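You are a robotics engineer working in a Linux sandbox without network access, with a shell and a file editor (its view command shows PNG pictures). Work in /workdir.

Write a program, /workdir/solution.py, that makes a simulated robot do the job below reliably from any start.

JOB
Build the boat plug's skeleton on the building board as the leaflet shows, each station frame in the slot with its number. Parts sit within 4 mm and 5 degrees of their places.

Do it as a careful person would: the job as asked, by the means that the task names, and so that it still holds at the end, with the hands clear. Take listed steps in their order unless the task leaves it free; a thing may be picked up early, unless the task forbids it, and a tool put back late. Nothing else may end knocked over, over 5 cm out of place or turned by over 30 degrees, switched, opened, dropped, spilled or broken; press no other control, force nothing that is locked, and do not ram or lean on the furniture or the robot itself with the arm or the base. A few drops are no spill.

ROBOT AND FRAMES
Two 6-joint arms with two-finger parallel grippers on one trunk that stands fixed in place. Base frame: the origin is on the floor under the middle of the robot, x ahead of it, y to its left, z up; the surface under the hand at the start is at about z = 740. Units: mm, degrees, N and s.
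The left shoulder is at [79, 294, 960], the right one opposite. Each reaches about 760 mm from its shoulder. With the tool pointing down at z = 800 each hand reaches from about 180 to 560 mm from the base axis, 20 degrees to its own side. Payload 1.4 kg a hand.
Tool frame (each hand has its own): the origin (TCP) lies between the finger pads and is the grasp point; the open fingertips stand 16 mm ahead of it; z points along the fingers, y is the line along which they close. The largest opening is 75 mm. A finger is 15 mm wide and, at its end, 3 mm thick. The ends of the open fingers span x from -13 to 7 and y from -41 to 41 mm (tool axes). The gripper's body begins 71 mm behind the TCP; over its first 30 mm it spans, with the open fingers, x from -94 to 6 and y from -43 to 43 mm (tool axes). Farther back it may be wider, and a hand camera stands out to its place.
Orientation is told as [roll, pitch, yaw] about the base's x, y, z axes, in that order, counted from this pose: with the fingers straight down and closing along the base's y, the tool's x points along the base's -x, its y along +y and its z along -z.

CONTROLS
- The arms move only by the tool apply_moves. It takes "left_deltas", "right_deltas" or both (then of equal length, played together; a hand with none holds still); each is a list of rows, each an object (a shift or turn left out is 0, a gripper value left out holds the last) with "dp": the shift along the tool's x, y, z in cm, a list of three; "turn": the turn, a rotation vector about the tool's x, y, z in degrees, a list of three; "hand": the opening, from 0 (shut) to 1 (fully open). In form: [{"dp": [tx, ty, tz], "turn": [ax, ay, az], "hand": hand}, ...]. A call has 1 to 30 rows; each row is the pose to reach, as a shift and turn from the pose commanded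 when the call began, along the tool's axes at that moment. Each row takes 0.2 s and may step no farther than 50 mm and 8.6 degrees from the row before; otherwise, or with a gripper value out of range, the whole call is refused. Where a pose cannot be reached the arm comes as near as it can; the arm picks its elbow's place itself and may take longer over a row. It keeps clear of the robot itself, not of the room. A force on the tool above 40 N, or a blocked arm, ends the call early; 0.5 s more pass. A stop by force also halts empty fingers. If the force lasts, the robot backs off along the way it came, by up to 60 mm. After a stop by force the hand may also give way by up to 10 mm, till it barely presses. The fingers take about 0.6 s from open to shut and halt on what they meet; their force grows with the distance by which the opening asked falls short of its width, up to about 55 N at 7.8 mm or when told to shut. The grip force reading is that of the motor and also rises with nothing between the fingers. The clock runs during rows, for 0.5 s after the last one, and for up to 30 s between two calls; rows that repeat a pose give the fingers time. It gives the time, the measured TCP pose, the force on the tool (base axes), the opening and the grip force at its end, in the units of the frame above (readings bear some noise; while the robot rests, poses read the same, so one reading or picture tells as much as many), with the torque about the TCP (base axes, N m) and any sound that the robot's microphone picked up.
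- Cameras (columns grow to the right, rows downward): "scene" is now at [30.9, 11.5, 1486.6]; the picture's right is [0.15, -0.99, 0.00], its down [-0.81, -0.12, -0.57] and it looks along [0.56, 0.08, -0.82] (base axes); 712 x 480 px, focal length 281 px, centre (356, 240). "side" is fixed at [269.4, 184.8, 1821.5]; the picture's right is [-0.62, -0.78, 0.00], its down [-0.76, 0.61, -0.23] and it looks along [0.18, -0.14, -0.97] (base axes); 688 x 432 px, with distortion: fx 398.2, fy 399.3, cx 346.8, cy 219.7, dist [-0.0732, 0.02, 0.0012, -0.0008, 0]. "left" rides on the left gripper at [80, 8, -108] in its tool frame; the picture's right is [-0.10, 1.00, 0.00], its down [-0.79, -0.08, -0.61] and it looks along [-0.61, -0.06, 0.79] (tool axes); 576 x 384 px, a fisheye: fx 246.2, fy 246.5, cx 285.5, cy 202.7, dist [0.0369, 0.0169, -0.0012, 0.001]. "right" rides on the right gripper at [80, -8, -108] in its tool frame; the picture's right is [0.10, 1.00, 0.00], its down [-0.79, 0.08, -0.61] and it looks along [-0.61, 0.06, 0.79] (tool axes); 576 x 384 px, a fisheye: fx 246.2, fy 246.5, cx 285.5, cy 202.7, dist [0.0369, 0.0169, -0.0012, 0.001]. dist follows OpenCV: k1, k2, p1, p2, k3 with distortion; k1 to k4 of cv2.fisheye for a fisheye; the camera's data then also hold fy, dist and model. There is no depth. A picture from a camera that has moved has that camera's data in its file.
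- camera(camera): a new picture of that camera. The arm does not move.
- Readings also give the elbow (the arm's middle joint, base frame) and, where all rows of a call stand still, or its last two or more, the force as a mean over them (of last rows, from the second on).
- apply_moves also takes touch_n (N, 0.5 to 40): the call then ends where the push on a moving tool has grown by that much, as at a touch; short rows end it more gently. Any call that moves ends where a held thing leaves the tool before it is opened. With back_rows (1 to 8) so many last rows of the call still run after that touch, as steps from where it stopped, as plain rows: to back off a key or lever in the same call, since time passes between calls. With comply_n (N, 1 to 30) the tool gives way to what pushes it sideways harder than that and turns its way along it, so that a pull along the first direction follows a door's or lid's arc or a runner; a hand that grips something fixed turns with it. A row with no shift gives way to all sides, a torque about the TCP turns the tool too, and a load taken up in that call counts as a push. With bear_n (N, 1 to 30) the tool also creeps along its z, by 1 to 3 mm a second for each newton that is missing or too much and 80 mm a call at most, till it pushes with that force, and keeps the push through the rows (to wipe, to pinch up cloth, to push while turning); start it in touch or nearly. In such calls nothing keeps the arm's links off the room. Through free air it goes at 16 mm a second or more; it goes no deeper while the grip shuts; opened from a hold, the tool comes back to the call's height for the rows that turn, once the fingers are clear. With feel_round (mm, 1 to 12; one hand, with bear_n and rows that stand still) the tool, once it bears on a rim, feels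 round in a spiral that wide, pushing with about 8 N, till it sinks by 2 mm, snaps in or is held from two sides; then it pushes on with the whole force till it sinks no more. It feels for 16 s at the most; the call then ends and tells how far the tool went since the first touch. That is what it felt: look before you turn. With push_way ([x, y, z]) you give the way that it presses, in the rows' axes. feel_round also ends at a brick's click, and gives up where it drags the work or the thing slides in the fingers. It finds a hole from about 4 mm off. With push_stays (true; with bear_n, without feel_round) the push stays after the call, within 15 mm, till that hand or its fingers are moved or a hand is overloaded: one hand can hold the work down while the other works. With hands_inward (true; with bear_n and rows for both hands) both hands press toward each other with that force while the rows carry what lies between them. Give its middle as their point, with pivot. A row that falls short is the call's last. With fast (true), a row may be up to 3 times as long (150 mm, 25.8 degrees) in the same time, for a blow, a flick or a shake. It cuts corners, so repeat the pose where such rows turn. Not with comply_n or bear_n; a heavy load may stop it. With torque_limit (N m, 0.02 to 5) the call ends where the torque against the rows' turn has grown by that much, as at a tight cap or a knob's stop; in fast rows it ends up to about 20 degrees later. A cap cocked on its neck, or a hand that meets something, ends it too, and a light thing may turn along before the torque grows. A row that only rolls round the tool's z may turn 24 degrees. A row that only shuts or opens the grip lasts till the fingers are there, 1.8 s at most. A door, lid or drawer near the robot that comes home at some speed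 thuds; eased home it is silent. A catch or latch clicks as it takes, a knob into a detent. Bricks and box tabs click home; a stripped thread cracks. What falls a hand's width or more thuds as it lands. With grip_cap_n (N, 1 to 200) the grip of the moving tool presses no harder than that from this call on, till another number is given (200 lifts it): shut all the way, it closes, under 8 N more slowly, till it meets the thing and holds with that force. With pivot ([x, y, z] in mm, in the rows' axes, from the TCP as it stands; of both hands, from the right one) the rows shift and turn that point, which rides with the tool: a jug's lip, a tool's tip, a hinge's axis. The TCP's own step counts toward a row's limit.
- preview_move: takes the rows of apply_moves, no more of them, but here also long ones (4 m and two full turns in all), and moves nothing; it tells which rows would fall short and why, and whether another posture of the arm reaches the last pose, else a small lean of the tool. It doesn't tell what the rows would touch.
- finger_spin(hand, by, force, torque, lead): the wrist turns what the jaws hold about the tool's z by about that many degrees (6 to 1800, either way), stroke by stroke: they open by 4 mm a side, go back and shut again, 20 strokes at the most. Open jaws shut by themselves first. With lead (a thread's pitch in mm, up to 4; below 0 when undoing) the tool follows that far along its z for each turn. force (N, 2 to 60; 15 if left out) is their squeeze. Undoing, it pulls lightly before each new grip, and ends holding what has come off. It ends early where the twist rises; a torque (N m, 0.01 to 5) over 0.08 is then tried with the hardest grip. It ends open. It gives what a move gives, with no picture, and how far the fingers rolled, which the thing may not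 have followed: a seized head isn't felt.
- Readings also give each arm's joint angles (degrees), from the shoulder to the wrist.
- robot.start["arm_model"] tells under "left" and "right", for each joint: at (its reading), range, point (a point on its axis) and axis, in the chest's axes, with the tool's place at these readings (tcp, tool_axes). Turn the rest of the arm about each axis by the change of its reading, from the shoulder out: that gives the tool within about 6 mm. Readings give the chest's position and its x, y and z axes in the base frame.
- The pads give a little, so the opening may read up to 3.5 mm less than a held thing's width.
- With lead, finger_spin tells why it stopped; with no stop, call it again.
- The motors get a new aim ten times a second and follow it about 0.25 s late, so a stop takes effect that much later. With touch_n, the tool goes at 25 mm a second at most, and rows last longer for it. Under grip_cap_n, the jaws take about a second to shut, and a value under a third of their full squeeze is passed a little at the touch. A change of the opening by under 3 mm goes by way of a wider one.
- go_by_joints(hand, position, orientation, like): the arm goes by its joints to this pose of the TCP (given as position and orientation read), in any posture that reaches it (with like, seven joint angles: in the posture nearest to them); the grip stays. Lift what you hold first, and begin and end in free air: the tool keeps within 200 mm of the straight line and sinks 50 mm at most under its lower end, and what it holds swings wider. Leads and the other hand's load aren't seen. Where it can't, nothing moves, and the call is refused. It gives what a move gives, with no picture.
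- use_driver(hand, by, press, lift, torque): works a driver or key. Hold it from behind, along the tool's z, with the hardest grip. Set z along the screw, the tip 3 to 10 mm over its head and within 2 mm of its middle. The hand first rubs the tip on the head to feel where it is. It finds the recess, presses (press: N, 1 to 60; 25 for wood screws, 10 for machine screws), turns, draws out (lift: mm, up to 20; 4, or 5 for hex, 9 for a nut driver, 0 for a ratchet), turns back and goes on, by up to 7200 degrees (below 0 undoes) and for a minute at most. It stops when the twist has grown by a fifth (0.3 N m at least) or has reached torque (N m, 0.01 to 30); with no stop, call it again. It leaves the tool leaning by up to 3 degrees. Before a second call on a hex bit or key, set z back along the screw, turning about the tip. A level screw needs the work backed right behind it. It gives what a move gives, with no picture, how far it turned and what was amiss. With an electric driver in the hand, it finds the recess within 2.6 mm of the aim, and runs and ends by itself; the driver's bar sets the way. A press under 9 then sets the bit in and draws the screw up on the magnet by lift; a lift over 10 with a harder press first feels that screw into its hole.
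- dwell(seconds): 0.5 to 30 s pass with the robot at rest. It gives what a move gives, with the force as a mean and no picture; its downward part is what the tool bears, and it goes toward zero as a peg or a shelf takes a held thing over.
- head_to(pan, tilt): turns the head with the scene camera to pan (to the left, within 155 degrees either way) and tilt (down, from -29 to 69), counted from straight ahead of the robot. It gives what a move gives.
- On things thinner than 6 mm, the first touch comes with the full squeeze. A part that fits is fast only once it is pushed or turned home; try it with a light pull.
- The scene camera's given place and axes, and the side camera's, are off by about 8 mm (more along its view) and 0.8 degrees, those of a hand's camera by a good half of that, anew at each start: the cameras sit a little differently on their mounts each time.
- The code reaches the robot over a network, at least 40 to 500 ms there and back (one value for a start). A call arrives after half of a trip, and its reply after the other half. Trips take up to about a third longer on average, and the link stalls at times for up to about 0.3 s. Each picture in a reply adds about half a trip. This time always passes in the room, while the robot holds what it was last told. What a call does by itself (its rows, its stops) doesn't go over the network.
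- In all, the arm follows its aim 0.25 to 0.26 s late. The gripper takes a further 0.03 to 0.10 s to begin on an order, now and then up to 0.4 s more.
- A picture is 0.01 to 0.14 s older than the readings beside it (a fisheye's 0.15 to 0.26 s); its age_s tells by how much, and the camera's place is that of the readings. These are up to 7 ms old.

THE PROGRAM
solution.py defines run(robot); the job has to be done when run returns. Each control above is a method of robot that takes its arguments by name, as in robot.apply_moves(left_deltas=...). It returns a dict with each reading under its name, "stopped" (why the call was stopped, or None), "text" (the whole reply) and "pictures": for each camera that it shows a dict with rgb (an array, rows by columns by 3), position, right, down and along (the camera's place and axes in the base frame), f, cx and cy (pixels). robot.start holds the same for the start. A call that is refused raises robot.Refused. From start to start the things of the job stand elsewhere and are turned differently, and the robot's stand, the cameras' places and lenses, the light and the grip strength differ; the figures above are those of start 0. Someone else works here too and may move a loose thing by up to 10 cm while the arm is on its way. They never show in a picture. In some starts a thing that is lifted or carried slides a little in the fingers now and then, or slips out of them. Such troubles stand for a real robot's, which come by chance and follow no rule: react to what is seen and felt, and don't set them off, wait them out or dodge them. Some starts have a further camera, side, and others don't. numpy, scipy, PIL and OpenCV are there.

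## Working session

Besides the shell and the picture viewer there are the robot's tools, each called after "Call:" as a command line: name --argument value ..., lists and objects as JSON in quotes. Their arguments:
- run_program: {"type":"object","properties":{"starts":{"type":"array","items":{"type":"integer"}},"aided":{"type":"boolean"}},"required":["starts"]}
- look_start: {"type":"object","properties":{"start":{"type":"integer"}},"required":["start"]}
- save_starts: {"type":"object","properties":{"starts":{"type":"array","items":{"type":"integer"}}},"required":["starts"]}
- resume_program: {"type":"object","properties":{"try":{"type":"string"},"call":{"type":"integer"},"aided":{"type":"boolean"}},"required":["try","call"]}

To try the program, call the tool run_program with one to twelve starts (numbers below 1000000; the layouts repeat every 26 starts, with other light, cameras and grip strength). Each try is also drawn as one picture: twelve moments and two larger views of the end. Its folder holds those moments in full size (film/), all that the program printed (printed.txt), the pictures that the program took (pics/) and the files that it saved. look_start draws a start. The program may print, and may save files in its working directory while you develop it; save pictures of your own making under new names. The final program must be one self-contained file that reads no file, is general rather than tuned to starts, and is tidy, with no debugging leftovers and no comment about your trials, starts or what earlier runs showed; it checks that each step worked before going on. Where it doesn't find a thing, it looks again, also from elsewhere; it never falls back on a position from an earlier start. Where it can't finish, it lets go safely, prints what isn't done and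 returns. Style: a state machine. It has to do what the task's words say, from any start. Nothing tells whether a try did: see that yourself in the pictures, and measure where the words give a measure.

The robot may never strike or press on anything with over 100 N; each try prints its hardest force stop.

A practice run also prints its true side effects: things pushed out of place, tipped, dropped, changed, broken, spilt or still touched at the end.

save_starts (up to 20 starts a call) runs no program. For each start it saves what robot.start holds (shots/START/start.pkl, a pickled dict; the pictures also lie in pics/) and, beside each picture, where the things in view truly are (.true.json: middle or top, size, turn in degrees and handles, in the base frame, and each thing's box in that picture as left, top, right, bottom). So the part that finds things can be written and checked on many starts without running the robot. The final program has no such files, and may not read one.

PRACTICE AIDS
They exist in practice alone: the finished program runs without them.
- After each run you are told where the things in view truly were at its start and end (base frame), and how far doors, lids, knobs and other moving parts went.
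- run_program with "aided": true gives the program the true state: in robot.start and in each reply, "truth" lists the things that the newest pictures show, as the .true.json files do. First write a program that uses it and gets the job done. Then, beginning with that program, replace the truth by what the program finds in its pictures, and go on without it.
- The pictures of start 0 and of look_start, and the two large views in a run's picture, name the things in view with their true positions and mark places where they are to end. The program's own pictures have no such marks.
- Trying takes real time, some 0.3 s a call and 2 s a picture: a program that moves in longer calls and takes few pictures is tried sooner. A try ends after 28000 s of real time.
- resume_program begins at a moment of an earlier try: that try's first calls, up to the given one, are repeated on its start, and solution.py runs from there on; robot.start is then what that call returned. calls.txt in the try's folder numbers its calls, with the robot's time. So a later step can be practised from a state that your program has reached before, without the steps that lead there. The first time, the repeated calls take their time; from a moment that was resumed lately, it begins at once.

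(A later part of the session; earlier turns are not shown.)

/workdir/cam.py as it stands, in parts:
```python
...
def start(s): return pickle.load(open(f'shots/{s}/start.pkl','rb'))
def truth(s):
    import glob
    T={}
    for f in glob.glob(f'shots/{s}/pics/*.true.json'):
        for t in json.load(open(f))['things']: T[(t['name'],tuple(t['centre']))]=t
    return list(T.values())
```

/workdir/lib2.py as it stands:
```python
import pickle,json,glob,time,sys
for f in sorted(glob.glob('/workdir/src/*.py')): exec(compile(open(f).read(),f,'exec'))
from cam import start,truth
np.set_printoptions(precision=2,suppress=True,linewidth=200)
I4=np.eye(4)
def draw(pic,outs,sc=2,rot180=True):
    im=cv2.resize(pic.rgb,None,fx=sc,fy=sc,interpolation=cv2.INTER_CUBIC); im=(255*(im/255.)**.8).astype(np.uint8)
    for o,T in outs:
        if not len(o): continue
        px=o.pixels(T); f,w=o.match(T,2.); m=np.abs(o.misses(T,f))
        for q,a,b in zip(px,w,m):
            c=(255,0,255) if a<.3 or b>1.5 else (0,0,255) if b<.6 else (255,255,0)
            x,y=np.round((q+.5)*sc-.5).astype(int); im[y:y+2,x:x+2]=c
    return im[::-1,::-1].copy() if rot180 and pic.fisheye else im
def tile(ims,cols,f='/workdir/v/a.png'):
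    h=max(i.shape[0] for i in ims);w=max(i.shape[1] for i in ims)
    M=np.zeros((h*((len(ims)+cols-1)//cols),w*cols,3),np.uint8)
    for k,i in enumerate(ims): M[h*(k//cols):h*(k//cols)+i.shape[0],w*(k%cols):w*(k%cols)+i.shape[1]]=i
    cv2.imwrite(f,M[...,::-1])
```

```bash
cd /workdir; cat src/f_find.py src/g_plan.py
```

```text
# ---------------------------------------------------------------------------
# Finding things on the table by colour and silhouette
# ---------------------------------------------------------------------------

CELL = 2.0
GRID_CORNER, GRID_SIZE = np.array([-20.0, -800.0]), (500, 800)
GRID = np.dstack([np.moveaxis(np.indices(GRID_SIZE), 0, -1) * CELL + GRID_CORNER, np.full(GRID_SIZE, TABLE)])
HUES = {"wood": (-7, 32, 0.14), "red": (-50, -10, 0.22), "green": (98, 150, 0.17), "blue": (165, 205, 0.25)}


def cells(points):
    index = np.round((points[..., :2] - GRID_CORNER) / CELL).astype(int)
    return np.clip(index[..., 0], 0, GRID_SIZE[0] - 1), np.clip(index[..., 1], 0, GRID_SIZE[1] - 1)


def grown(image, radius):
    return cv2.dilate(image, np.ones((2 * int(radius / CELL) + 1,) * 2, np.uint8))


def resting(shape, attitude, x, y, yaw):
    """The pose of a shape that lies on the table with its middle over (x, y)."""
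    R = rot([0, 0, yaw]) @ attitude
    middle = R @ shape.middle
    return pose((x - middle[0], y - middle[1], TABLE - (shape.vertices @ R[2]).min()), R)


def half_turned(shape, T):
    middle = carry(T, shape.middle)
    return pose(middle, (0, 0, 180)) @ shifted(T, -middle)


class TopView:
    """A picture redrawn on the plane of the table, without the known things in it."""

    def __init__(self, picture, camera, known=()):
        self.eye = camera[:3, 3]
        points = carry(inv(camera), GRID)
        self.tones = cv2.remap(picture.tones, picture.project(points).astype(np.float32), None, cv2.INTER_LINEAR)
        hidden = np.zeros(GRID_SIZE, np.uint8)
        for shape, T in known:
            self.paint(hidden, shape, T)
        self.seen = picture.shows(points, 2) & (grown(hidden, 4) == 0)
        sample = self.tones[self.seen & (np.abs(GRID[..., 0] - 470) < 230) & (np.abs(GRID[..., 1]) < 580)]
        if len(sample) > 100:
            sample = sample[sample[:, 0] > np.percentile(sample[:, 0], 75) - 0.7]
            self.tones -= np.median(sample[sample[:, 1] < np.percentile(sample[:, 1], 70)], 0)
        self.tint = np.hypot(self.tones[..., 1], self.tones[..., 2])
        self.hue = (np.degrees(np.arctan2(self.tones[..., 2], self.tones[..., 1])) + 90) % 360 - 90
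        self.seen &= (self.tones[..., 0] > -0.6) | (self.tint > 0.25)

    def paint(self, mask, shape, T, corner=(0, 0)):
        V = carry(T, shape.vertices)
        spots = self.eye + (V - self.eye) * (self.eye[2] - TABLE) / np.maximum(self.eye[2] - V[:, 2:], 10)
        spots = np.round(8 * ((spots[:, :2] - GRID_CORNER) / CELL - corner)[:, ::-1]).astype(np.int32)
        facing = ((shape.anchors - carry(inv(T), self.eye)) * shape.normals).sum(1) < 0
        for triangle in spots[shape.triangles[facing[shape.triangles[:, 3]], :3]]:
            cv2.fillConvexPoly(mask, triangle, 1, shift=3)
        return mask

    def blobs(self, colour, least):
        low, high, tint = HUES[colour]
        tint = np.where(self.tones[..., 0] > 0.25, 0.6 * tint, tint - 0.1 * np.minimum(self.tones[..., 0], 0))
        mask = (self.seen & (self.tint > tint) & (self.hue > low) & (self.hue < high)).astype(np.uint8)
        mask = cv2.morphologyEx(mask, cv2.MORPH_CLOSE, np.ones((3, 3), np.uint8))
        count, labels, stats, _ = cv2.connectedComponentsWithStats(mask)
        return [np.argwhere(labels == n) for n in range(1, count) if stats[n, 4] * CELL ** 2 >= least]

    def candidates(self, shape, colour, attitudes=(np.eye(3),), most=4):
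        """Poses of the shape on the table that explain a blob of its colour: (overlap, pose), best first."""
        size = np.sort(shape.high - shape.low)
        found = []
        for blob in self.blobs(colour, 0.3 * size[0] * size[2] * min(1, 20 / size[0])):
            middle = blob.mean(0)
            spreads, axes = np.linalg.eigh(np.cov(blob.T))
            if not 0.06 * size[2] < CELL * math.sqrt(spreads[1]) < size[2]:
                continue
            corner = np.maximum(blob.min(0) - int(size[2] / 3), 0)
            seen = self.seen[tuple(slice(a, b) for a, b in zip(corner, blob.max(0) + int(size[2] / 3)))]
            wanted = np.zeros(seen.shape, bool)
            wanted[tuple((blob - corner).T)] = True
            lengthwise = math.degrees(math.atan2(axes[1, 1], axes[0, 1]))
            for attitude in attitudes:
                span = np.ptp(shape.vertices @ attitude.T, axis=0)
                for turn in range(0, 360, 180 if size[2] > 250 else 20):
                    yaw = lengthwise + turn - 90 * (span[1] > span[0])
                    spot = GRID_CORNER + CELL * middle
                    spot += (self.eye[:2] - spot) * span[2] / 2 / (self.eye[2] - TABLE)
                    for _ in range(3):
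                        T = resting(shape, attitude, *spot, yaw)
                        drawn = (self.paint(np.zeros(seen.shape, np.uint8), shape, T, corner) > 0) & (seen | wanted)
                        if not drawn.any():
                            break
                        spot = spot + 0.85 * CELL * (middle - corner - np.argwhere(drawn).mean(0))
                    found.append(((drawn & wanted).sum() / (drawn | wanted).sum(), T))
        return [f for f in sorted(found, key=lambda f: -f[0])[:most] if f[0] > 0.35]


def table_spread(T, shift, yaw, lift=0.3, tilt=0.3):
    """The spread, along T's own axes, of a thing that rests on something level."""
    axes = np.kron(np.eye(2), T[:3, :3].T)
    return axes @ spread_of(shift, shift, lift, tilt, tilt, yaw) @ axes.T


def spread_at(spread, T):
    """The spread of a frame, told for the pose T that rides in it."""
    J = np.array([between(T, nudged(np.eye(4), 0.01 * e) @ T) for e in np.eye(6)]).T / 0.01
    return J @ spread @ J.T


def levelled(T, height=TABLE):
    return pose((T[0, 3], T[1, 3], height), (0, 0, yaw_of(T)))


# ---------------------------------------------------------------------------
# Parts, grips and planning
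# ---------------------------------------------------------------------------

X_AXIS, Y_AXIS = np.eye(3)[:2]
PAD = np.array([0.0, 0.0, 9.0])
FULL_OPENING = 75.0
GAPS = (2, 6, 12, 24)
GAP_COSTS = np.array([np.inf, 7, 2.5, 0.5, 0])


class Setback(Exception):
    """Something did not go as planned."""


@dataclasses.dataclass
class Grips:
    """Ways to hold a part: the tool's pose on the part before and after the fingers close."""

    entry: np.ndarray
    hold: np.ndarray
    width: np.ndarray
    opening: np.ndarray
    cost: np.ndarray

    def __getitem__(self, index):
        return Grips(*(field[index] for field in vars(self).values()))

    def __len__(self):
        return len(self.cost)


def grips_at(shape, pinches, angles):
    """Grips round some pinches (point, closing axis, width, cost) that keep the palm off the part."""
    holds, widths, costs = [], [], []
    for (point, axis, width, cost), sign in itertools.product(pinches, (1, -1)):
        R = np.c_[np.cross(sign * axis, -UP), sign * axis, -UP] @ about(1, np.array(angles))
        holds.append(pose(point - R @ PAD, R))
        widths += [float(width)] * len(R)
        costs += [float(cost)] * len(R)
    holds, widths = np.concatenate(holds), np.array(widths)
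    x, y, z = np.moveaxis(carry(inv(holds), shape.cloud(10)), -1, 0)
    touches = (((z < -50) & (x > -102) & (x < 15)) | ((z < -82) & (x > 0) & (x < 108))).any(1)
    return Grips(holds, holds, widths, np.minimum(widths + 22, FULL_OPENING), np.array(costs))[~touches]


def askew(grips, T):
    """Grips that come at a free-standing part a little off square; it turns to the pads as they close."""
    pads = grips.hold[:, :3, :] @ np.r_[PAD, 1]
    upright = np.tile(T[2, :3], (len(grips), 1))
    level = unit(np.cross(grips.hold[:, :3, 1], upright))
    variants = []
    for axes, angle in [(upright, a) for a in (-40, -20, 20, 40)] + [(level, a) for a in (-14, -7, 7, 14)]:
        R = Rotation.from_rotvec(axes * angle, degrees=True).as_matrix()
        entry = pose(pads - (R @ pads[..., None])[..., 0], R) @ grips.hold
        wider = 0.7 * abs(angle) * (axes is upright)
        variants.append(dataclasses.replace(grips, entry=entry, cost=grips.cost + 3 + abs(angle) / 5,
                                            opening=np.minimum(grips.opening + wider, FULL_OPENING)))
    return Grips(*(np.concatenate(field) for field in zip(*(vars(v).values() for v in variants))))


class Part:
    """A part of the kit. `pose` is where it was last seen; `depth` is how far it goes into its seat."""

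    def __init__(self, name, shape, colour, depth, pinches, angles=range(-180, 180, 10)):
        self.name, self.shape, self.colour, self.depth = name, shape, colour, depth
        self.grips = grips_at(shape, pinches, angles)
        self.slender = shape.high[1] > 100
        self.pose, self.slotted, self.seated = None, False, False


def make_parts():
    parts = [Part("bow block", BOW, "green", 17, [((0, -8.1, z), Y_AXIS, 50, 0) for z in (34, 38)]),
             Part("stern block", STERN, "green", 17,
                  [((x, 0, z), Y_AXIS, 30, abs(x) / 10) for x in (0, -20, 20) for z in (36, 44)])]
    for k, shape in enumerate(FRAMES):
        pinches = [((x, 0, z), Y_AXIS, 12, abs(x) / 10) for x in (0, -12, 12, -24, 24, -36, 36) for z in (33, 43)]
        parts.append(Part(f"frame {k + 1}", shape, "wood", 17, pinches))
    stops, leans = np.arange(-124, 125, 4), range(-60, 61, 5)
    pinches = [((-STRINGER_BEND * y * y, y, z), unit(np.array([1, 2 * STRINGER_BEND * y, 0])), 12,
                abs(y) / 20 + (z - 9)) for y in stops for z in (9, 11.5)]
    parts += [Part("stringer", STRINGER, "wood", 31, pinches, leans) for _ in range(2)]
    pinches = [((0, y, z), X_AXIS, 12, abs(y) / 20 + (z - 12) / 3) for y in stops for z in (12, 17) if abs(y) + 8 * z < 230]
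    return parts + [
        Part("keel batten", BATTEN, "red", 28, pinches, leans),
        Part("rudder", RUDDER, "blue", 12, [((0, y, z), X_AXIS, 12, abs(y) / 8) for y in (3, 8) for z in (18, 26)]),
        Part("fin", FIN, "red", 12, [((0, y, z), X_AXIS, 12, abs(y) / 8) for y in (0, -12, 12, 24) for z in (22, 32)])]


def make_steps(parts, board):
    """The leaflet's steps in their order: the parts that would do, and their place."""
    bow, stern, *frames, first, second, batten, rudder, fin = parts
    notch, keel = SLOT_FLOOR + SIDE_NOTCH, SLOT_FLOOR + KEEL_NOTCH
    steps = [([bow], pose((0, BOW_POCKET, SLOT_FLOOR))), ([stern], pose((0, STERN_POCKET, SLOT_FLOOR))),
             *(([frame], pose((0, y, SLOT_FLOOR))) for frame, y in zip(frames, STATIONS)),
             ([first, second], pose((55.9, -1.3, notch), (0, 0, -2.97))),
             ([first, second], pose((-55.9, -1.3, notch), (0, 0, 182.97))),
             ([batten], pose((0, 0, keel))),
             ([rudder], pose((0, np.mean(RUDDER_PINS), keel + 14))), ([fin], pose((0, np.mean(FIN_PINS), keel + 28)))]
    return [(choice, board @ place) for choice, place in steps]


class Obstacles:
    """Height maps of what stands on the table, grown by each of the gaps."""

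    def __init__(self, things):
        top = np.zeros(GRID_SIZE, np.float32)
        for shape, T in things:
            points = carry(T, shape.cloud(1.5 if shape is not LEAFLET else 4))
            np.maximum.at(top, cells(points), points[:, 2].astype(np.float32))
        self.heights = np.dstack([grown(top, gap) + gap for gap in GAPS])

    def room(self, points, floor=TABLE + 0.9):
        """For each cloud of points, how many of the gaps it keeps."""
        clear = (points[..., 2:] > self.heights[cells(points)]).all(-2).sum(-1)
        return clear * (points[..., 2].min(-1) > floor)


def body_room(points):
    """As Obstacles.room, for the robot's own deck and the feet of its arms."""
    x, y, z = points[..., 0], np.abs(points[..., 1]), points[..., 2]
    deck = np.maximum.reduce([x - 166, y - 436, z - 852])
    feet = np.maximum(np.hypot(x - 60, y - 300) - 62, z - 1040)
    return np.searchsorted(GAPS, np.minimum(deck, feet).min(-1))


def hover_height(part, T, tools):
    """How far the tool rises from a grip to have its tips above the part, or the part out of its seat."""
    top = carry(T, part.shape.vertices)[:, 2].max()
    return np.maximum(top - tools[..., 2, :] @ (0, 0, 16, 1) + 16, part.depth + 14)


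def reach_costs(calibration, part, T, tools):
    """What it costs the arm to come down on these tool poses; infinite where it cannot."""
    lifted = tools.copy()
    lifted[..., 2, 3] += hover_height(part, T, tools)
    margin = np.minimum(calibration.joints(tools)[1], calibration.joints(lifted)[1] + 2)
    lean = np.degrees(np.arccos(np.clip(-tools[..., 2, 2], -1, 1)))
    gaze = np.degrees(np.arccos(np.clip(-(tools @ calibration.nominal)[..., 2, 2], -1, 1)))
    cost = 0.4 * np.maximum(14 - margin, 0) + 0.03 * lean + 0.08 * np.maximum(gaze - 52, 0)
    return np.where((margin > 3) & (lean < 82), cost, np.inf)


def grip_costs(calibration, part, T, tools, openings, obstacles):
    """Reach costs, with those of tight room round the open gripper."""
    cost = reach_costs(calibration, part, T, tools)
    for opening in np.unique(openings[np.isfinite(cost)]):
        cloud = gripper_cloud(opening)
        chosen = np.flatnonzero(np.isfinite(cost) & (openings == opening))
        for some in np.array_split(chosen, 1 + len(chosen) // 200):
            as_read = forward(calibration.side, calibration.joints(tools[some])[0])
            cost[some] += GAP_COSTS[obstacles.room(carry(tools[some], cloud))]
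            cost[some] += GAP_COSTS[body_room(carry(as_read, cloud))] / 2
    return cost


@dataclasses.dataclass
class Plan:
    """One move of a part: to its place, or to a spot on the table from which it can get there."""

    cost: float
    hand: str
    part: Part
    grip: Grips
    target: np.ndarray
    final: bool


class Planner:
    """Chooses the hand and grip for a part and, where one grip will not do, a spot to change grips."""

    RELAY_COST = 14

    def __init__(self, calibrations, part, goal, obstacles, area):
        self.calibrations, self.part, self.goal = calibrations, part, goal
        self.obstacles, self.area = obstacles, area

    def leaving(self, hand, grips, T):
        return grip_costs(self.calibrations[hand], self.part, T, T @ grips.hold,
                          np.minimum(grips.width + 12, FULL_OPENING), self.obstacles)

    def taking(self, hand, grips, T):
        return grips.cost + grip_costs(self.calibrations[hand], self.part, T, T @ grips.entry,
                                       grips.opening, self.obstacles)

    def plan(self, hands=tuple(SIDES)):
        """The cheapest plan from where the part lies, or None."""
        part = self.part
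        best = self.onward({hand: (part.grips, self.taking(hand, part.grips, part.pose)) for hand in hands})
        if (best is None or best.cost > 2.5 * self.RELAY_COST) and not part.slotted:
            grips = askew(part.grips[::3 if part.slender else 1], part.pose)
            other = self.onward({hand: (grips, self.taking(hand, grips, part.pose)) for hand in hands})
            best = min(filter(None, (best, other)), key=lambda p: p.cost, default=None)
        return best

    def onward(self, takings):
        """The cheapest plan that starts with one of these grips, given for each hand with their costs."""
        takings = {hand: (grips[np.isfinite(cost)], cost[np.isfinite(cost)])
                   for hand, (grips, cost) in takings.items() if np.isfinite(cost).any()}
        plans = []
        for hand, (grips, cost) in takings.items():
            cost = cost + self.leaving(hand, grips, self.goal)
            plans.append(Plan(cost.min(), hand, self.part, grips[cost.argmin()], self.goal, True))
        if plans and min(p.cost for p in plans) > self.RELAY_COST + 4:
            plans += self.relays(takings)
        return min((p for p in plans if np.isfinite(p.cost)), key=lambda p: p.cost, default=None)

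    def spots(self):
        """Upright poses of the part on free table, with the cost of tight room."""
        (x0, y0), (x1, y1) = self.area
        shape = self.part.shape
        grid = np.stack(np.meshgrid(np.arange(x0, x1, 10), np.arange(y0, y1, 20), np.arange(0, 360, 15)), -1).reshape(-1, 3)
        poses = pose(np.c_[grid[:, :2], np.full(len(grid), TABLE)], about(2, grid[:, 2] + yaw_of(self.goal)))
        corners = carry(poses, list(itertools.product(*zip(shape.low, shape.high))))[..., :2]
        poses = poses[((corners > (x0, y0)) & (corners < (x1, y1))).all((1, 2))]
        poses = poses[::1 + len(poses) // 6000 * 2 if len(poses) // 6000 not in (1, 4) else 7]
        room = np.concatenate([self.obstacles.room(carry(some, shape.cloud(10)), 0)
                               for some in np.array_split(poses, 20)])
        return poses[room > 1], 1.5 * GAP_COSTS[room[room > 1]]

    @staticmethod
    def shortlist(grips, cost, count=18):
        """The cheapest grips, mixed from those that face one way and the other."""
        facing = np.round(grips.hold[:, :3, 1] * 0.8) @ (1, 3, 9) + 27 * np.round(grips.hold[:, :3, 2] * 1.3) @ (1, 5, 25)
        order = np.argsort(cost)
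        rank = np.array([np.sum(facing[order[:n]] == facing[k]) for n, k in enumerate(order[:600])])
        chosen = order[:600][np.argsort(cost[order[:600]] + 0.8 * rank)[:count]]
        chosen = chosen[np.isfinite(cost[chosen])]
        return grips[chosen], cost[chosen]

    def relays(self, takings):
        part, (spots, spot_cost) = self.part, self.spots()
        firsts = {hand: self.shortlist(*taking) for hand, taking in takings.items()}
        seconds = {hand: self.shortlist(part.grips, part.grips.cost + self.leaving(hand, part.grips, self.goal))
                   for hand in SIDES}
        seconds = {hand: choice for hand, choice in seconds.items() if len(choice[1])}
        if not seconds or not len(spots):
            return []
        rough = spot_cost + sum(
            np.min([(cost + reach_costs(self.calibrations[hand], part, spots[0], spots[:, None] @ grips.hold)).min(1)
                    for hand, (grips, cost) in choices.items()], 0) for choices in (firsts, seconds))
        plans = []
        for n in np.argsort(rough)[:60]:
            if not np.isfinite(rough[n]) or (plans and rough[n] + self.RELAY_COST > min(p.cost for p in plans)):
                break
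            rest = min((cost - grips.cost + self.taking(hand, grips, spots[n])).min()
                       for hand, (grips, cost) in seconds.items())
            for hand, (grips, cost) in firsts.items():
                cost = cost + self.leaving(hand, grips, spots[n]) + rest + spot_cost[n] + self.RELAY_COST
                plans.append(Plan(cost.min(), hand, part, grips[cost.argmin()], spots[n], False))
        return plans
```

View /workdir/start0/pics/000_scene.png

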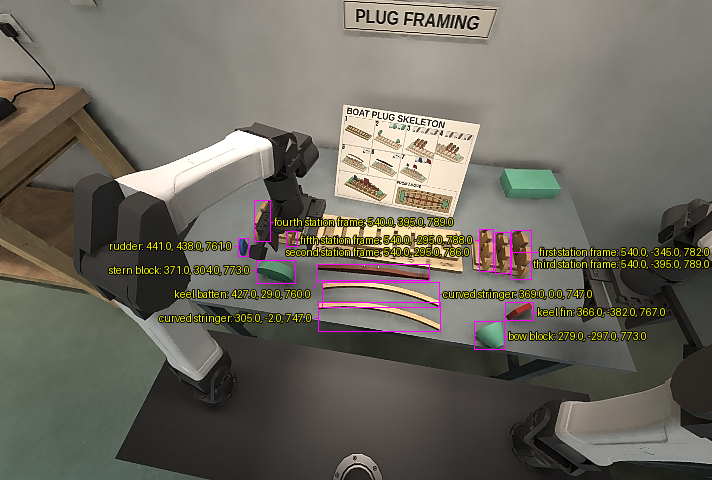

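```bash
cd /workdir; cat t9.py; echo ------; cat t10.py; echo -----; cat cam.py | head -60; echo ----; cat solution.py | head -80; ls runs runs/007_start13 | head -40
```

```text
from lib2 import *
ims=[]
RS=Shape([plate([(70,0),(70,55),(40,82),(-40,82),(-70,55),(-70,0)],1,112,'brown')])
for s in map(int,sys.argv[1:]):
    t0=time.time()
    p=Picture(start(s)['pictures']['scene']); tr=truth(s)
    f=[t for t in tr if 'fifth' in t['name']][0]; X0,off=f['centre'][0],f['centre'][1]+295
    tv=TopView(p,p.told); fits=[]
    for iou,T in tv.candidates(BOARD,'wood',most=2):
        g=inv(p.told)@T; S=table_spread(T,12,2)+spread_at(spread_of(5,5,9,.6,.6,.6),g)
        f=Fit(p,[(BOARD,I4)],g,S,[],g[:3,2],2); fits.append((f.score,iou,f))
    if not fits: print(s,'no board'); continue
    sc,iou,f=max(fits,key=lambda a:a[0]); W=p.told@f.pose
    print(s,'board',[(round(a,2),round(b,2)) for a,b,_ in fits],W[:3,3]-(X0,off,740),round(yaw_of(W),2),round(tilt_of(W),2))
    W=pose((X0,off,740)); cam=W@inv(f.pose); outs=[(f.outline,f.pose)]
    known=[(BOARD,W)]; tv=TopView(p,cam,known); oth=[(a,inv(cam)@b) for a,b in known]; up=inv(cam)[:3,2]
    g=inv(cam)@W@pose((150,0,0),(0,0,0))
    f=Fit(p,[(LEAFLET,I4)],g,spread_of(40,80,1,.5,.5,10),oth,up); outs.append((f.outline,f.pose)); print('   leaf',round(f.score,2),between(g,f.pose))
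    txt=''
    for key,shape,col in(('stern',STERN,'green'),('bow',BOW,'green'),('fin',FIN,'red'),('rudder',RUDDER,'blue'),('batten',BATTEN,'red'),('string',STRINGER,'wood')):
        R=[]
        for iou,T in tv.candidates(shape,col):
            f=Fit(p,[(shape,I4)],inv(cam)@T,table_spread(T,4,2 if key in('batten','string') else 10,1.5,.5),oth,up,1.5); R.append((f.score+iou,f.score,iou,f))
        if not R: txt+=f' {key} NONE'; continue
        _,sc,iou,f=max(R,key=lambda r:r[0]); T=cam@f.pose; c=carry(T,shape.middle); outs.append((f.outline,f.pose))
        t=min((t for t in tr if key in t['name']),key=lambda t:np.linalg.norm(t['centre']-c))
        txt+=f" {key} {sc:.2f}/{iou:.2f} {np.linalg.norm(c-t['centre']):.0f}mm {(yaw_of(T)-t['yaw']-90+180)%360-180:.0f}°"
    print('  ',txt,round(time.time()-t0,1))
    ims.append(draw(p,outs,1))
tile(ims[:6],2)
------
from lib2 import *
import explore as ex
t0=time.time(); parts=make_parts(); print(time.time()-t0,[len(p.grips) for p in parts],len(gripper_cloud(34.)))
def world(s):
    tr=truth(s); f=[t for t in tr if 'fifth' in t['name']][0]; X0,off=f['centre'][0],f['centre'][1]+295
    W=pose((X0,off,740))
    for p in parts: p.pose=None;p.slotted=False
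    for k,y in {2:295,6:345,4:395,5:-295,1:-345,3:-395}.items(): parts[k+1].pose=W@pose((0,y,9)); parts[k+1].slotted=True
    for key,idx in(('bow',[0]),('stern',[1]),('string',[8,9]),('batten',[10]),('rudder',[11]),('fin',[12])):
        for i,t in zip(idx,[t for t in tr if key in t['name']]): parts[i].pose=resting(parts[i].shape,np.eye(3),*t['centre'][:2],t['yaw']+90)
    return W,[(BOARD,W),(RACK,W@pose((0,345,0))),(RACK,W@pose((0,-345,0))),(LEAFLET,W@pose((160,-60,0)))]
def desc(T):
    e=Rotation.from_matrix(T[:3,:3]@DOWN).as_euler('xyz',degrees=True); return f'{T[:3,3].round().astype(int)}{e.round().astype(int)}'
if __name__=='__main__':
  for s in map(int,sys.argv[1:]):
    W,fixed=world(s); C={h:Calibration(SIDES[h],pose(*ex.camtool(h))) for h in SIDES}
    P=np.concatenate([carry(T,sh.vertices) for sh,T in fixed[:3]+[(p.shape,p.pose) for p in parts]])[:,:2]; area=(P.min(0),(W[0,3]+60,P[:,1].max()))
    print('start',s,W[:2,3]); done=[]
    for choice,goal in make_steps(parts,W):
        for rep in range(3):
            t0=time.time(); plans=[]
            for p in choice:
                if p in done: continue
                ob=Obstacles(fixed+[(o.shape,o.pose) for o in parts if o is not p]); plans.append(Planner(C,p,goal,ob,area).plan())
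            pl=min(filter(None,plans),key=lambda p:p.cost,default=None)
            if pl is None: print('  ',choice[0].name,'NO PLAN'); choice[0].pose=goal; break
            if len(sys.argv)<4 or pl.cost>14 or not pl.final: print('  ',pl.part.name,pl.hand,round(pl.cost,1),'final' if pl.final else 'RELAY',desc(pl.part.pose@pl.grip.entry),desc(pl.target@pl.grip.hold),'skew' if not np.allclose(pl.grip.entry,pl.grip.hold) else '',round(time.time()-t0,1))
            pl.part.pose=pl.target; pl.part.slotted=False
            if pl.final: done.append(pl.part); break
-----
import numpy as np, cv2, pickle, json
from explore import *
class Cam:
    def __init__(s,pic):
        s.rgb=np.asarray(pic['rgb']); s.h,s.w=s.rgb.shape[:2]
        s.f=np.array([pic['f'],pic.get('fy',pic['f'])]); s.c=np.array([pic['cx'],pic['cy']])-OFF
        s.model=pic.get('model'); s.k=np.array(pic.get('dist',[0]*5),float)
        U,_,V=np.linalg.svd(np.array([pic['right'],pic['down'],pic['along']]).T)
        s.T=np.eye(4); s.T[:3,:3]=U@V; s.T[:3,3]=pic['position']
    def proj(s,P):
        x,y,z=P[...,0],P[...,1],P[...,2];k=s.k
        if s.model=='fisheye':
            r=np.hypot(x,y)+1e-9; t=np.arctan2(r,z); t2=np.minimum(t*t,2.5)
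            g=t*(1+t2*(k[0]+t2*(k[1]+t2*(k[2]+t2*k[3]))))/r; u,v=x*g,y*g
        else:
            z=np.maximum(z,1e-3);u,v=x/z,y/z; r2=np.minimum(u*u+v*v,2.5); g=1+r2*(k[0]+r2*(k[1]+r2*k[4]))
            u,v=u*g+2*k[2]*u*v+k[3]*(r2+2*u*u),v*g+k[2]*(r2+2*v*v)+2*k[3]*u*v
        return np.stack([u,v],-1)*s.f+s.c
    def pix(s,P,T=None):
        T=s.T if T is None else T
        return s.proj((np.asarray(P,float)-T[:3,3])@T[:3,:3])
    def ray(s,uv):
        a=(np.asarray(uv,float)-s.c)/s.f;k=s.k
        if s.model=='fisheye':
            d=np.linalg.norm(a,axis=-1)+1e-9;t=d.copy()
            for _ in range(8):
                t2=t*t;t=d/(1+t2*(k[0]+t2*(k[1]+t2*(k[2]+t2*k[3]))))
            return np.concatenate([a*(np.sin(t)/d)[...,None],np.cos(t)[...,None]],-1)
        P=np.concatenate([a,np.ones(a.shape[:-1]+(1,))],-1)
        for _ in range(10): P[...,:2]+=a-(s.proj(P)-s.c)/s.f
        return P/np.linalg.norm(P,axis=-1,keepdims=True)
OFF=0.5
def rect(c,o,u,v,ur,vr_,sc,T=None,grid=10):
    """picture of plane o+a*u+b*v ; a to the right, b upward"""
    a=np.arange(ur[0],ur[1],1/sc);b=np.arange(vr_[1],vr_[0],-1/sc)
    P=np.array(o,float)+a[None,:,None]*np.array(u,float)+b[:,None,None]*np.array(v,float)
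    m=c.pix(P,T).astype(np.float32)
    im=cv2.remap(c.rgb,m[...,0],m[...,1],cv2.INTER_CUBIC)
    im=(255*(im/255.)**.75).astype(np.uint8)
    if grid:
        o=im.copy()
        for g in range(int(np.ceil(ur[0]/grid))*grid,int(ur[1]),grid):
            x=int(round((g-ur[0])*sc));cv2.line(o,(x,0),(x,im.shape[0]),(0,255,255) if g%(5*grid)==0 else (0,0,255))
        for g in range(int(np.ceil(vr_[0]/grid))*grid,int(vr_[1]),grid):
            y=int(round((vr_[1]-g)*sc));cv2.line(o,(0,y),(im.shape[1],y),(0,255,255) if g%(5*grid)==0 else (0,0,255))
        im=cv2.addWeighted(im,.75,o,.25,0)
        for g in range(int(np.ceil(ur[0]/grid/2))*grid*2,int(ur[1]),grid*2): cv2.putText(im,str(g),(int((g-ur[0])*sc)-8,10),0,.35,(255,255,0))
        for g in range(int(np.ceil(vr_[0]/grid/2))*grid*2,int(vr_[1]),grid*2): cv2.putText(im,str(g),(0,int((vr_[1]-g)*sc)+4),0,.35,(255,255,0))
    return im
def save(im,f='v/a.png'): cv2.imwrite(f,im[...,::-1])
def start(s): return pickle.load(open(f'shots/{s}/start.pkl','rb'))
def truth(s):
    import glob
    T={}
    for f in glob.glob(f'shots/{s}/pics/*.true.json'):
        for t in json.load(open(f))['things']: T[(t['name'],tuple(t['centre']))]=t
    return list(T.values())
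----
import numpy as np, pickle, time, math
from scipy.spatial.transform import Rotation as Rot
R0=np.diag([-1.,1,-1])
def ori(rpy): return Rot.from_euler('xyz',rpy,degrees=True).as_matrix()@R0
def rv(v): return Rot.from_rotvec(np.radians(v)).as_matrix()
def vr(R): return np.degrees(Rot.from_matrix(R).as_rotvec())
def ik(h,p,R):
    s=1 if h=='left' else -1
    W=np.asarray(p,float)-R@np.array([44,0,166.3])-np.array([60,300*s,960])
    a=math.atan2(W[1],W[0]); r=math.hypot(W[0],W[1])
    M=rv([0,0,-math.degrees(a)])@R@R0
    b=math.asin(-np.clip(M[1,2],-1,1)); th=math.atan2(M[0,2],M[2,2]); c=math.atan2(M[1,0],M[1,1])
    x=r+74*math.sin(th)-20; z=W[2]+74*math.cos(th)
    L1,L2=264,math.hypot(245,60); D=math.hypot(x,z)
    if D>L1+L2 or D<60: return None,-abs(D-L1-L2)-10
    el=math.acos((D*D-L1*L1-L2*L2)/(2*L1*L2))
    q2=math.atan2(x,z)-math.atan2(L2*math.sin(el),L1+L2*math.cos(el))
    q4=math.degrees(el+math.atan2(60,245)); q2=math.degrees(q2)
    q5=math.degrees(th)-q2-q4+180
    q=np.array([-s*math.degrees(a),q2,q4,q5,90+s*math.degrees(b),s*math.degrees(c)])
    lo=np.array([-148,-88,23.8,-88,2,-118]);hi=np.array([173,118,160,88,178,118])
    return q,min((q-lo).min(),(hi-q).min())
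def fk(h,q):
    s=1 if h=='left' else -1
    A=rv([0,0,-s*q[0]]); p=np.array([60,300*s,960.])+A@[20,0,0]
    A=A@rv([0,q[1],0]); p=p+A@[0,0,264]
    A=A@rv([0,q[2]-90,0]); p=p+A@[245,0,60]
    A=A@rv([0,q[3]-90,0]); p=p+A@[0,0,-74]
    A=A@rv([s*(q[4]-90),0,0])@rv([0,0,s*q[5]])@R0
    return p+A@[44,0,166.3],A
def camtool(h):
    s=1 if h=='left' else -1
    M=np.array([[-.1*s,.995,0],[-.79,-.08*s,-.61],[-.61,-.06*s,.79]]).T
    U,_,V=np.linalg.svd(M); return np.array([80,8*s,-108.]),U@V
def view(h,at,az,el,dist,off=18):
    """tool pose that looks at `at` travelling along azimuth az, elevation el (down)"""
    d=rv([0,0,az])@rv([0,el,0])@[1,0,0]; c=np.array(at)-dist*d
    pc,Rc=camtool(h); best=None
    for roll in range(-90,91,10):
        right=rv(d*roll)@rv([0,0,az])@[0,1,0]
        C=np.array([right,np.cross(d,right),d]).T@rv([-off,0,0])
        R=C@Rc.T; p=c-R@pc
        q,m=ik(h,p,R)
        sc=min(m,8)*20-abs(roll)
        if best is None or sc>best[0]: best=(sc,p,R,m,roll)
    return best[1:]
class X:
    def __init__(s,robot):
        s.r=robot; s.last=robot.start; s.log=[]
        s.cmd={h:s.pose(h) for h in('left','right')}
    def pose(s,h): return np.array(s.last[h+'_position']),ori(s.last[h+'_orientation'])
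    def q(s,h): return np.delete(s.last[h+'_joint angles'],2)
    def send(s,h,poses,hand=None,**k):
        for i in range(0,len(poses),30):
            p0,Ra=s.cmd[h]; part=poses[i:i+30]
            rows=[dict(dp=list(Ra.T@(p-p0)/10),turn=list(vr(Ra.T@R))) for p,R in part]
            if hand is not None:
                for r in rows: r['hand']=hand
            s.last=s.r.apply_moves(**{h+'_deltas':rows},**k); s.cmd[h]=part[-1]
            if s.last['stopped']: print('STOP',s.last['text']); s.cmd[h]=s.pose(h); return
    def path(s,h,a,b,joint=True):
        if joint:
            qa,qb=ik(h,*a)[0],ik(h,*b)[0]
            for n in range(1,200):
                P=[fk(h,qa+(qb-qa)*i/n) for i in range(n+1)]
                if all(np.linalg.norm(u[0]-v[0])<45 and np.linalg.norm(vr(u[1].T@v[1]))<8 for u,v in zip(P,P[1:])): return P[1:]
        w=vr(a[1].T@b[1]); n=int(max(1,np.ceil(np.linalg.norm(b[0]-a[0])/40),np.ceil(np.linalg.norm(w)/8)))
        return [(a[0]+(b[0]-a[0])*i/n,a[1]@rv(w*i/n)) for i in range(1,n+1)]
    def go(s,h,p,R,hand=None,joint=True,via=(),**k):
        P=[];a=s.cmd[h]
        for b in list(via)+[(np.array(p,float),R)]:
            P+=s.path(h,a,b,joint); a=b
        s.send(h,P+[P[-1]]*2,hand,**k)
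        print(h,'want',np.round(p,1),'got',s.last[h+'_position'],'dq',np.round(s.q(h)-ik(h,p,R)[0],1),s.last[h+'_ft_force'],s.last['t'])
    def cam(s,c,tag=''):
        r=s.r.camera(camera=c)
        s.log.append(dict(tag=tag,cam=c,pic=dict(r['pictures'][c]),read={k:v for k,v in s.last.items() if k!='pictures'},truth=r.get('truth')))
        return r
    def save(s): pickle.dump(s.log,open('log.pkl','wb'))
def run(robot):
runs:
002_start1
004_start1
005_start3
006_start13
007_start13
008_start0
008_start9
009_start3

runs/007_start13:
calls.txt
film
film.png
log.pkl
pics
printed.txt
solution.py
```

```bash
cd /workdir; cat explore.py | head -150; cat t3.py | head -80
```

```text
import numpy as np, pickle, time, math
from scipy.spatial.transform import Rotation as Rot
R0=np.diag([-1.,1,-1])
def ori(rpy): return Rot.from_euler('xyz',rpy,degrees=True).as_matrix()@R0
def rv(v): return Rot.from_rotvec(np.radians(v)).as_matrix()
def vr(R): return np.degrees(Rot.from_matrix(R).as_rotvec())
def ik(h,p,R):
    s=1 if h=='left' else -1
    W=np.asarray(p,float)-R@np.array([44,0,166.3])-np.array([60,300*s,960])
    a=math.atan2(W[1],W[0]); r=math.hypot(W[0],W[1])
    M=rv([0,0,-math.degrees(a)])@R@R0
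    b=math.asin(-np.clip(M[1,2],-1,1)); th=math.atan2(M[0,2],M[2,2]); c=math.atan2(M[1,0],M[1,1])
    x=r+74*math.sin(th)-20; z=W[2]+74*math.cos(th)
    L1,L2=264,math.hypot(245,60); D=math.hypot(x,z)
    if D>L1+L2 or D<60: return None,-abs(D-L1-L2)-10
    el=math.acos((D*D-L1*L1-L2*L2)/(2*L1*L2))
    q2=math.atan2(x,z)-math.atan2(L2*math.sin(el),L1+L2*math.cos(el))
    q4=math.degrees(el+math.atan2(60,245)); q2=math.degrees(q2)
    q5=math.degrees(th)-q2-q4+180
    q=np.array([-s*math.degrees(a),q2,q4,q5,90+s*math.degrees(b),s*math.degrees(c)])
    lo=np.array([-148,-88,23.8,-88,2,-118]);hi=np.array([173,118,160,88,178,118])
    return q,min((q-lo).min(),(hi-q).min())
def fk(h,q):
    s=1 if h=='left' else -1
    A=rv([0,0,-s*q[0]]); p=np.array([60,300*s,960.])+A@[20,0,0]
    A=A@rv([0,q[1],0]); p=p+A@[0,0,264]
    A=A@rv([0,q[2]-90,0]); p=p+A@[245,0,60]
    A=A@rv([0,q[3]-90,0]); p=p+A@[0,0,-74]
    A=A@rv([s*(q[4]-90),0,0])@rv([0,0,s*q[5]])@R0
    return p+A@[44,0,166.3],A
def camtool(h):
    s=1 if h=='left' else -1
    M=np.array([[-.1*s,.995,0],[-.79,-.08*s,-.61],[-.61,-.06*s,.79]]).T
    U,_,V=np.linalg.svd(M); return np.array([80,8*s,-108.]),U@V
def view(h,at,az,el,dist,off=18):
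    """tool pose that looks at `at` travelling along azimuth az, elevation el (down)"""
    d=rv([0,0,az])@rv([0,el,0])@[1,0,0]; c=np.array(at)-dist*d
    pc,Rc=camtool(h); best=None
    for roll in range(-90,91,10):
        right=rv(d*roll)@rv([0,0,az])@[0,1,0]
        C=np.array([right,np.cross(d,right),d]).T@rv([-off,0,0])
        R=C@Rc.T; p=c-R@pc
        q,m=ik(h,p,R)
        sc=min(m,8)*20-abs(roll)
        if best is None or sc>best[0]: best=(sc,p,R,m,roll)
    return best[1:]
class X:
    def __init__(s,robot):
        s.r=robot; s.last=robot.start; s.log=[]
        s.cmd={h:s.pose(h) for h in('left','right')}
    def pose(s,h): return np.array(s.last[h+'_position']),ori(s.last[h+'_orientation'])
    def q(s,h): return np.delete(s.last[h+'_joint angles'],2)
    def send(s,h,poses,hand=None,**k):
        for i in range(0,len(poses),30):
            p0,Ra=s.cmd[h]; part=poses[i:i+30]
            rows=[dict(dp=list(Ra.T@(p-p0)/10),turn=list(vr(Ra.T@R))) for p,R in part]
            if hand is not None:
                for r in rows: r['hand']=hand
            s.last=s.r.apply_moves(**{h+'_deltas':rows},**k); s.cmd[h]=part[-1]
            if s.last['stopped']: print('STOP',s.last['text']); s.cmd[h]=s.pose(h); return
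    def path(s,h,a,b,joint=True):
        if joint:
            qa,qb=ik(h,*a)[0],ik(h,*b)[0]
            for n in range(1,200):
                P=[fk(h,qa+(qb-qa)*i/n) for i in range(n+1)]
                if all(np.linalg.norm(u[0]-v[0])<45 and np.linalg.norm(vr(u[1].T@v[1]))<8 for u,v in zip(P,P[1:])): return P[1:]
        w=vr(a[1].T@b[1]); n=int(max(1,np.ceil(np.linalg.norm(b[0]-a[0])/40),np.ceil(np.linalg.norm(w)/8)))
        return [(a[0]+(b[0]-a[0])*i/n,a[1]@rv(w*i/n)) for i in range(1,n+1)]
    def go(s,h,p,R,hand=None,joint=True,via=(),**k):
        P=[];a=s.cmd[h]
        for b in list(via)+[(np.array(p,float),R)]:
            P+=s.path(h,a,b,joint); a=b
        s.send(h,P+[P[-1]]*2,hand,**k)
        print(h,'want',np.round(p,1),'got',s.last[h+'_position'],'dq',np.round(s.q(h)-ik(h,p,R)[0],1),s.last[h+'_ft_force'],s.last['t'])
    def cam(s,c,tag=''):
        r=s.r.camera(camera=c)
        s.log.append(dict(tag=tag,cam=c,pic=dict(r['pictures'][c]),read={k:v for k,v in s.last.items() if k!='pictures'},truth=r.get('truth')))
        return r
    def save(s): pickle.dump(s.log,open('log.pkl','wb'))
from mdl import *
from scipy.optimize import least_squares
D=pickle.load(open('calib13.pkl','rb'))
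def gravity(h,q):
    q=np.radians(q); a=q[1]; b=a+q[2]-np.pi/2; c=b+q[3]-np.pi/2
    return np.array([np.sin(a),np.cos(b-.24),np.sin(c)])
def grav_tau(h,q):
    # torque per joint from point masses
    def U(q):
        p,R=ex.fk(h,q); r=np.radians(q); z1=264*np.cos(r[1]); z2=z1+252*np.cos(r[1]+r[2]-.24)
        return 1.5*z1+1.0*z2+1.0*(p+R@[-44,0,-120])[2]
    return np.array([(U(q+e*.01)-U(q))/np.radians(.01) for e in np.eye(6)])/100
for h in ('left','right'):
    E=[d for d in D if d['h']==h]; M=pose(*ex.camtool(h))
    for d in E:
        d['qr']=ex.ik(h,d['read'][:3,3],d['read'][:3,:3])[0]; d['qc']=ex.ik(h,*d['cmd'])[0]
    Mm=np.mean([between(d['read']@M,d['told']) for d in E],0); M=nudged(M,Mm)
    dd=np.array([between(d['read']@M,d['told']) for d in E]); print(h,'told-read sd',dd.std(0))
    for d in E:
        t=d['told']@inv(M); d['qt']=ex.ik(h,t[:3,3],t[:3,:3])[0]
    for src in ('q','qr','qt'):
      for mode in (0,1,2):
        def res(x):
            out=[]
            for d in E:
                q=d[src]; dq=x[:6].copy()
                if mode>=1: dq+=x[18:24]*grav_tau(h,q)
                if mode>=2: dq+=x[24:30]*(d['qc']-q)
                T=nudged(pose(x[12:15],x[15:18])@pose(*ex.fk(h,q+dq))@M,x[6:12])
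                out.append(between(T,d['true'])*[1,1,1,4,4,4])
            return np.r_[np.ravel(out),x[:6]*.1,x[6:9]*.1,x[9:12]*.5,x[12:15]*.1,x[15:18]*20,x[18:]*.3]
        r=least_squares(res,np.zeros(30),loss='soft_l1',max_nfev=15); e=r.fun[:len(E)*6].reshape(-1,6)/[1,1,1,4,4,4]
        print(src,mode,'rms',e.std(0),'b',r.x[:6],'mount',r.x[6:12],'w',r.x[12:15],'g',r.x[18:24] if mode else '',r.x[24:] if mode>1 else '')
```

View /workdir/start0/pics/000_left.png

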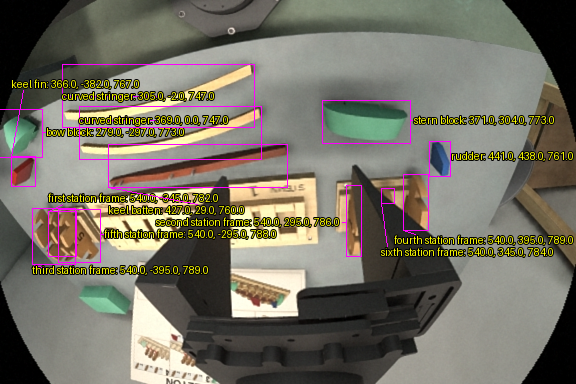

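```bash
cd /workdir; python3 -c "
from lib2 import *
s=start(0); print({k:(v if k not in('pictures','arm_model','text') else '...') for k,v in s.items()}); print(s['text'][:1500]); print(truth(0)[:3]); print(json.load(open('shots/0/pics/'+sorted(__import__('os').listdir('shots/0/pics'))[2])).keys())
L=pickle.load(open('runs/007_start13/log.pkl','rb')); print(L[3]['read']); print(L[3]['truth'] and L[3]['truth'][:2])
"; head -20 runs/007_start13/calls.txt; ls shots/0/pics
```

```text
{'stopped': None, 'text': '...', 't': 0.0, 'left_position': [337.3, 209.5, 968.1], 'left_orientation': [0.3, -0.5, -0.5], 'left_ft_force': [-0.4, 0.3, 0.0], 'left_moment': [-0.02, 0.01, -0.01], 'left_width': 75.1, 'left_gripper_force': 0.1, 'left_joint angles': [16.0, 13.2, 0.0, 92.5, 73.9, 90.4, 15.5], 'left_elbow': [137.0, 277.9, 1217.1], 'right_position': [279.5, -430.6, 966.3], 'right_orientation': [-0.3, 0.5, -0.6], 'right_ft_force': [-0.1, 0.1, -0.3], 'right_moment': [-0.02, 0.03, 0.01], 'right_width': 75.1, 'right_gripper_force': 0.0, 'right_joint angles': [-26.2, 5.1, 0.0, 102.4, 72.7, 90.5, -25.6], 'right_elbow': [99.0, -318.8, 1223.1], 'chest position': [-0.1, 0.2, 960.0], 'chest axes': [[1.0, 0.0004, 0.0], [-0.0004, 1.0, 0.0], [0.0, 0.0, 1.0]], 'head pan, tilt': [8.6, 55.3], 'pictures': '...', 'arm_model': '...'}
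t: 0.0
left_position: [337.3, 209.5, 968.1]
left_orientation: [0.3, -0.5, -0.5]
left_ft_force: [-0.4, 0.3, 0.0]
left_moment: [-0.02, 0.01, -0.01]
left_width: 75.1
left_gripper_force: 0.1
left_joint angles: [16.0, 13.2, 0.0, 92.5, 73.9, 90.4, 15.5]
left_elbow: [137.0, 277.9, 1217.1]
right_position: [279.5, -430.6, 966.3]
right_orientation: [-0.3, 0.5, -0.6]
right_ft_force: [-0.1, 0.1, -0.3]
right_moment: [-0.02, 0.03, 0.01]
right_width: 75.1
right_gripper_force: 0.0
right_joint angles: [-26.2, 5.1, 0.0, 102.4, 72.7, 90.5, -25.6]
right_elbow: [99.0, -318.8, 1223.1]
chest position: [-0.1, 0.2, 960.0]
chest axes: [[1.0, 0.0004, 0.0], [-0.0004, 1.0, 0.0], [0.0, 0.0, 1.0]]
head pan, tilt: [8.6, 55.3]
[{'name': 'first station frame', 'centre': [540.0, -345.0, 782.0], 'size': [12.0, 134.0, 67.0], 'yaw': -90.0, 'tilt': 0, 'foot_top_z': [749.0, 816.0], 'box': [48, 211, 76, 256]}, {'name': 'second station frame', 'centre': [540.0, 295.0, 786.0], 'size': [12.0, 150.0, 74.0], 'yaw': -90.0, 'tilt': 0, 'foot_top_z': [749.0, 823.0], 'box': [346, 185, 361, 256]}, {'name': 'third station frame', 'centre': [540.0, -395.0, 789.0], 'size': [12.0, 155.0, 81.0], 'yaw': -90.0, 'tilt': 0, 'foot_top_z': [749.0, 830.0], 'box': [32, 208, 75, 264]}]
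dict_keys(['time_s', 'things'])
{'stopped': None, 'text': "t: 20.5\nleft_position: [484.1, 166.0, 906.6]\nleft_orientation: [-8.1, -17.2, -26.6]\nleft_ft_force: [-0.7, 0.3, -1.4]\nleft_moment: [0.0, 0.04, 0.01]\nleft_width: 75.0\nleft_gripper_force: 0.1\nleft_joint angles: [14.4, 35.3, 0.0, 74.7, 54.8, 78.5, -11.9]\nleft_elbow: [227.0, 257.2, 1176.0]\nright_position: [280.3, -425.7, 966.8]\nright_orientation: [-0.2, 0.7, -0.5]\nright_ft_force: [0.6, 0.1, 0.4]\nright_moment: [-0.02, -0.05, 0.03]\nright_width: 75.0\nright_gripper_force: 0.1\nright_joint angles: [-25.3, 5.1, 0.0, 102.3, 73.1, 90.4, -24.7]\nright_elbow: [99.0, -319.2, 1223.0]\nleft joints allow a turn about the tool's z of: [110.0, -130.0]\nchest position: [-0.1, 0.0, 960.0]\nchest axes: [[1.0, 0.0, 0.0], [0.0, 1.0, 0.0], [0.0, 0.0, 1.0]]\nhead pan, tilt: [5.6, 63.7]", 't': 20.5, 'left_position': [484.1, 166.0, 906.6], 'left_orientation': [-8.1, -17.2, -26.6], 'left_ft_force': [-0.7, 0.3, -1.4], 'left_moment': [0.0, 0.04, 0.01], 'left_width': 75.0, 'left_gripper_force': 0.1, 'left_joint angles': [14.4, 35.3, 0.0, 74.7, 54.8, 78.5, -11.9], 'left_elbow': [227.0, 257.2, 1176.0], 'right_position': [280.3, -425.7, 966.8], 'right_orientation': [-0.2, 0.7, -0.5], 'right_ft_force': [0.6, 0.1, 0.4], 'right_moment': [-0.02, -0.05, 0.03], 'right_width': 75.0, 'right_gripper_force': 0.1, 'right_joint angles': [-25.3, 5.1, 0.0, 102.3, 73.1, 90.4, -24.7], 'right_elbow': [99.0, -319.2, 1223.0], "left joints allow a turn about the tool's z of": [110.0, -130.0], 'chest position': [-0.1, 0.0, 960.0], 'chest axes': [[1.0, 0.0, 0.0], [0.0, 1.0, 0.0], [0.0, 0.0, 1.0]], 'head pan, tilt': [5.6, 63.7]}
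None
1 0.1 s camera
2 3.8 s apply_moves
3 8.2 s apply_moves
4 8.4 s camera
5 12.1 s apply_moves
6 12.3 s camera
7 16.1 s apply_moves
8 20.5 s apply_moves
9 20.7 s camera
10 23.2 s apply_moves
11 23.4 s camera
12 26.9 s apply_moves
13 31.2 s apply_moves
14 31.5 s camera
15 33.5 s apply_moves
16 33.8 s camera
17 36.7 s apply_moves
18 41.0 s apply_moves
19 41.2 s camera
20 44.9 s apply_moves
000_left.json
000_left.png
000_left.true.json
000_right.json
000_right.png
000_right.true.json
000_scene.json
000_scene.png
000_scene.true.json
000_side.json
000_side.png
000_side.true.json
```

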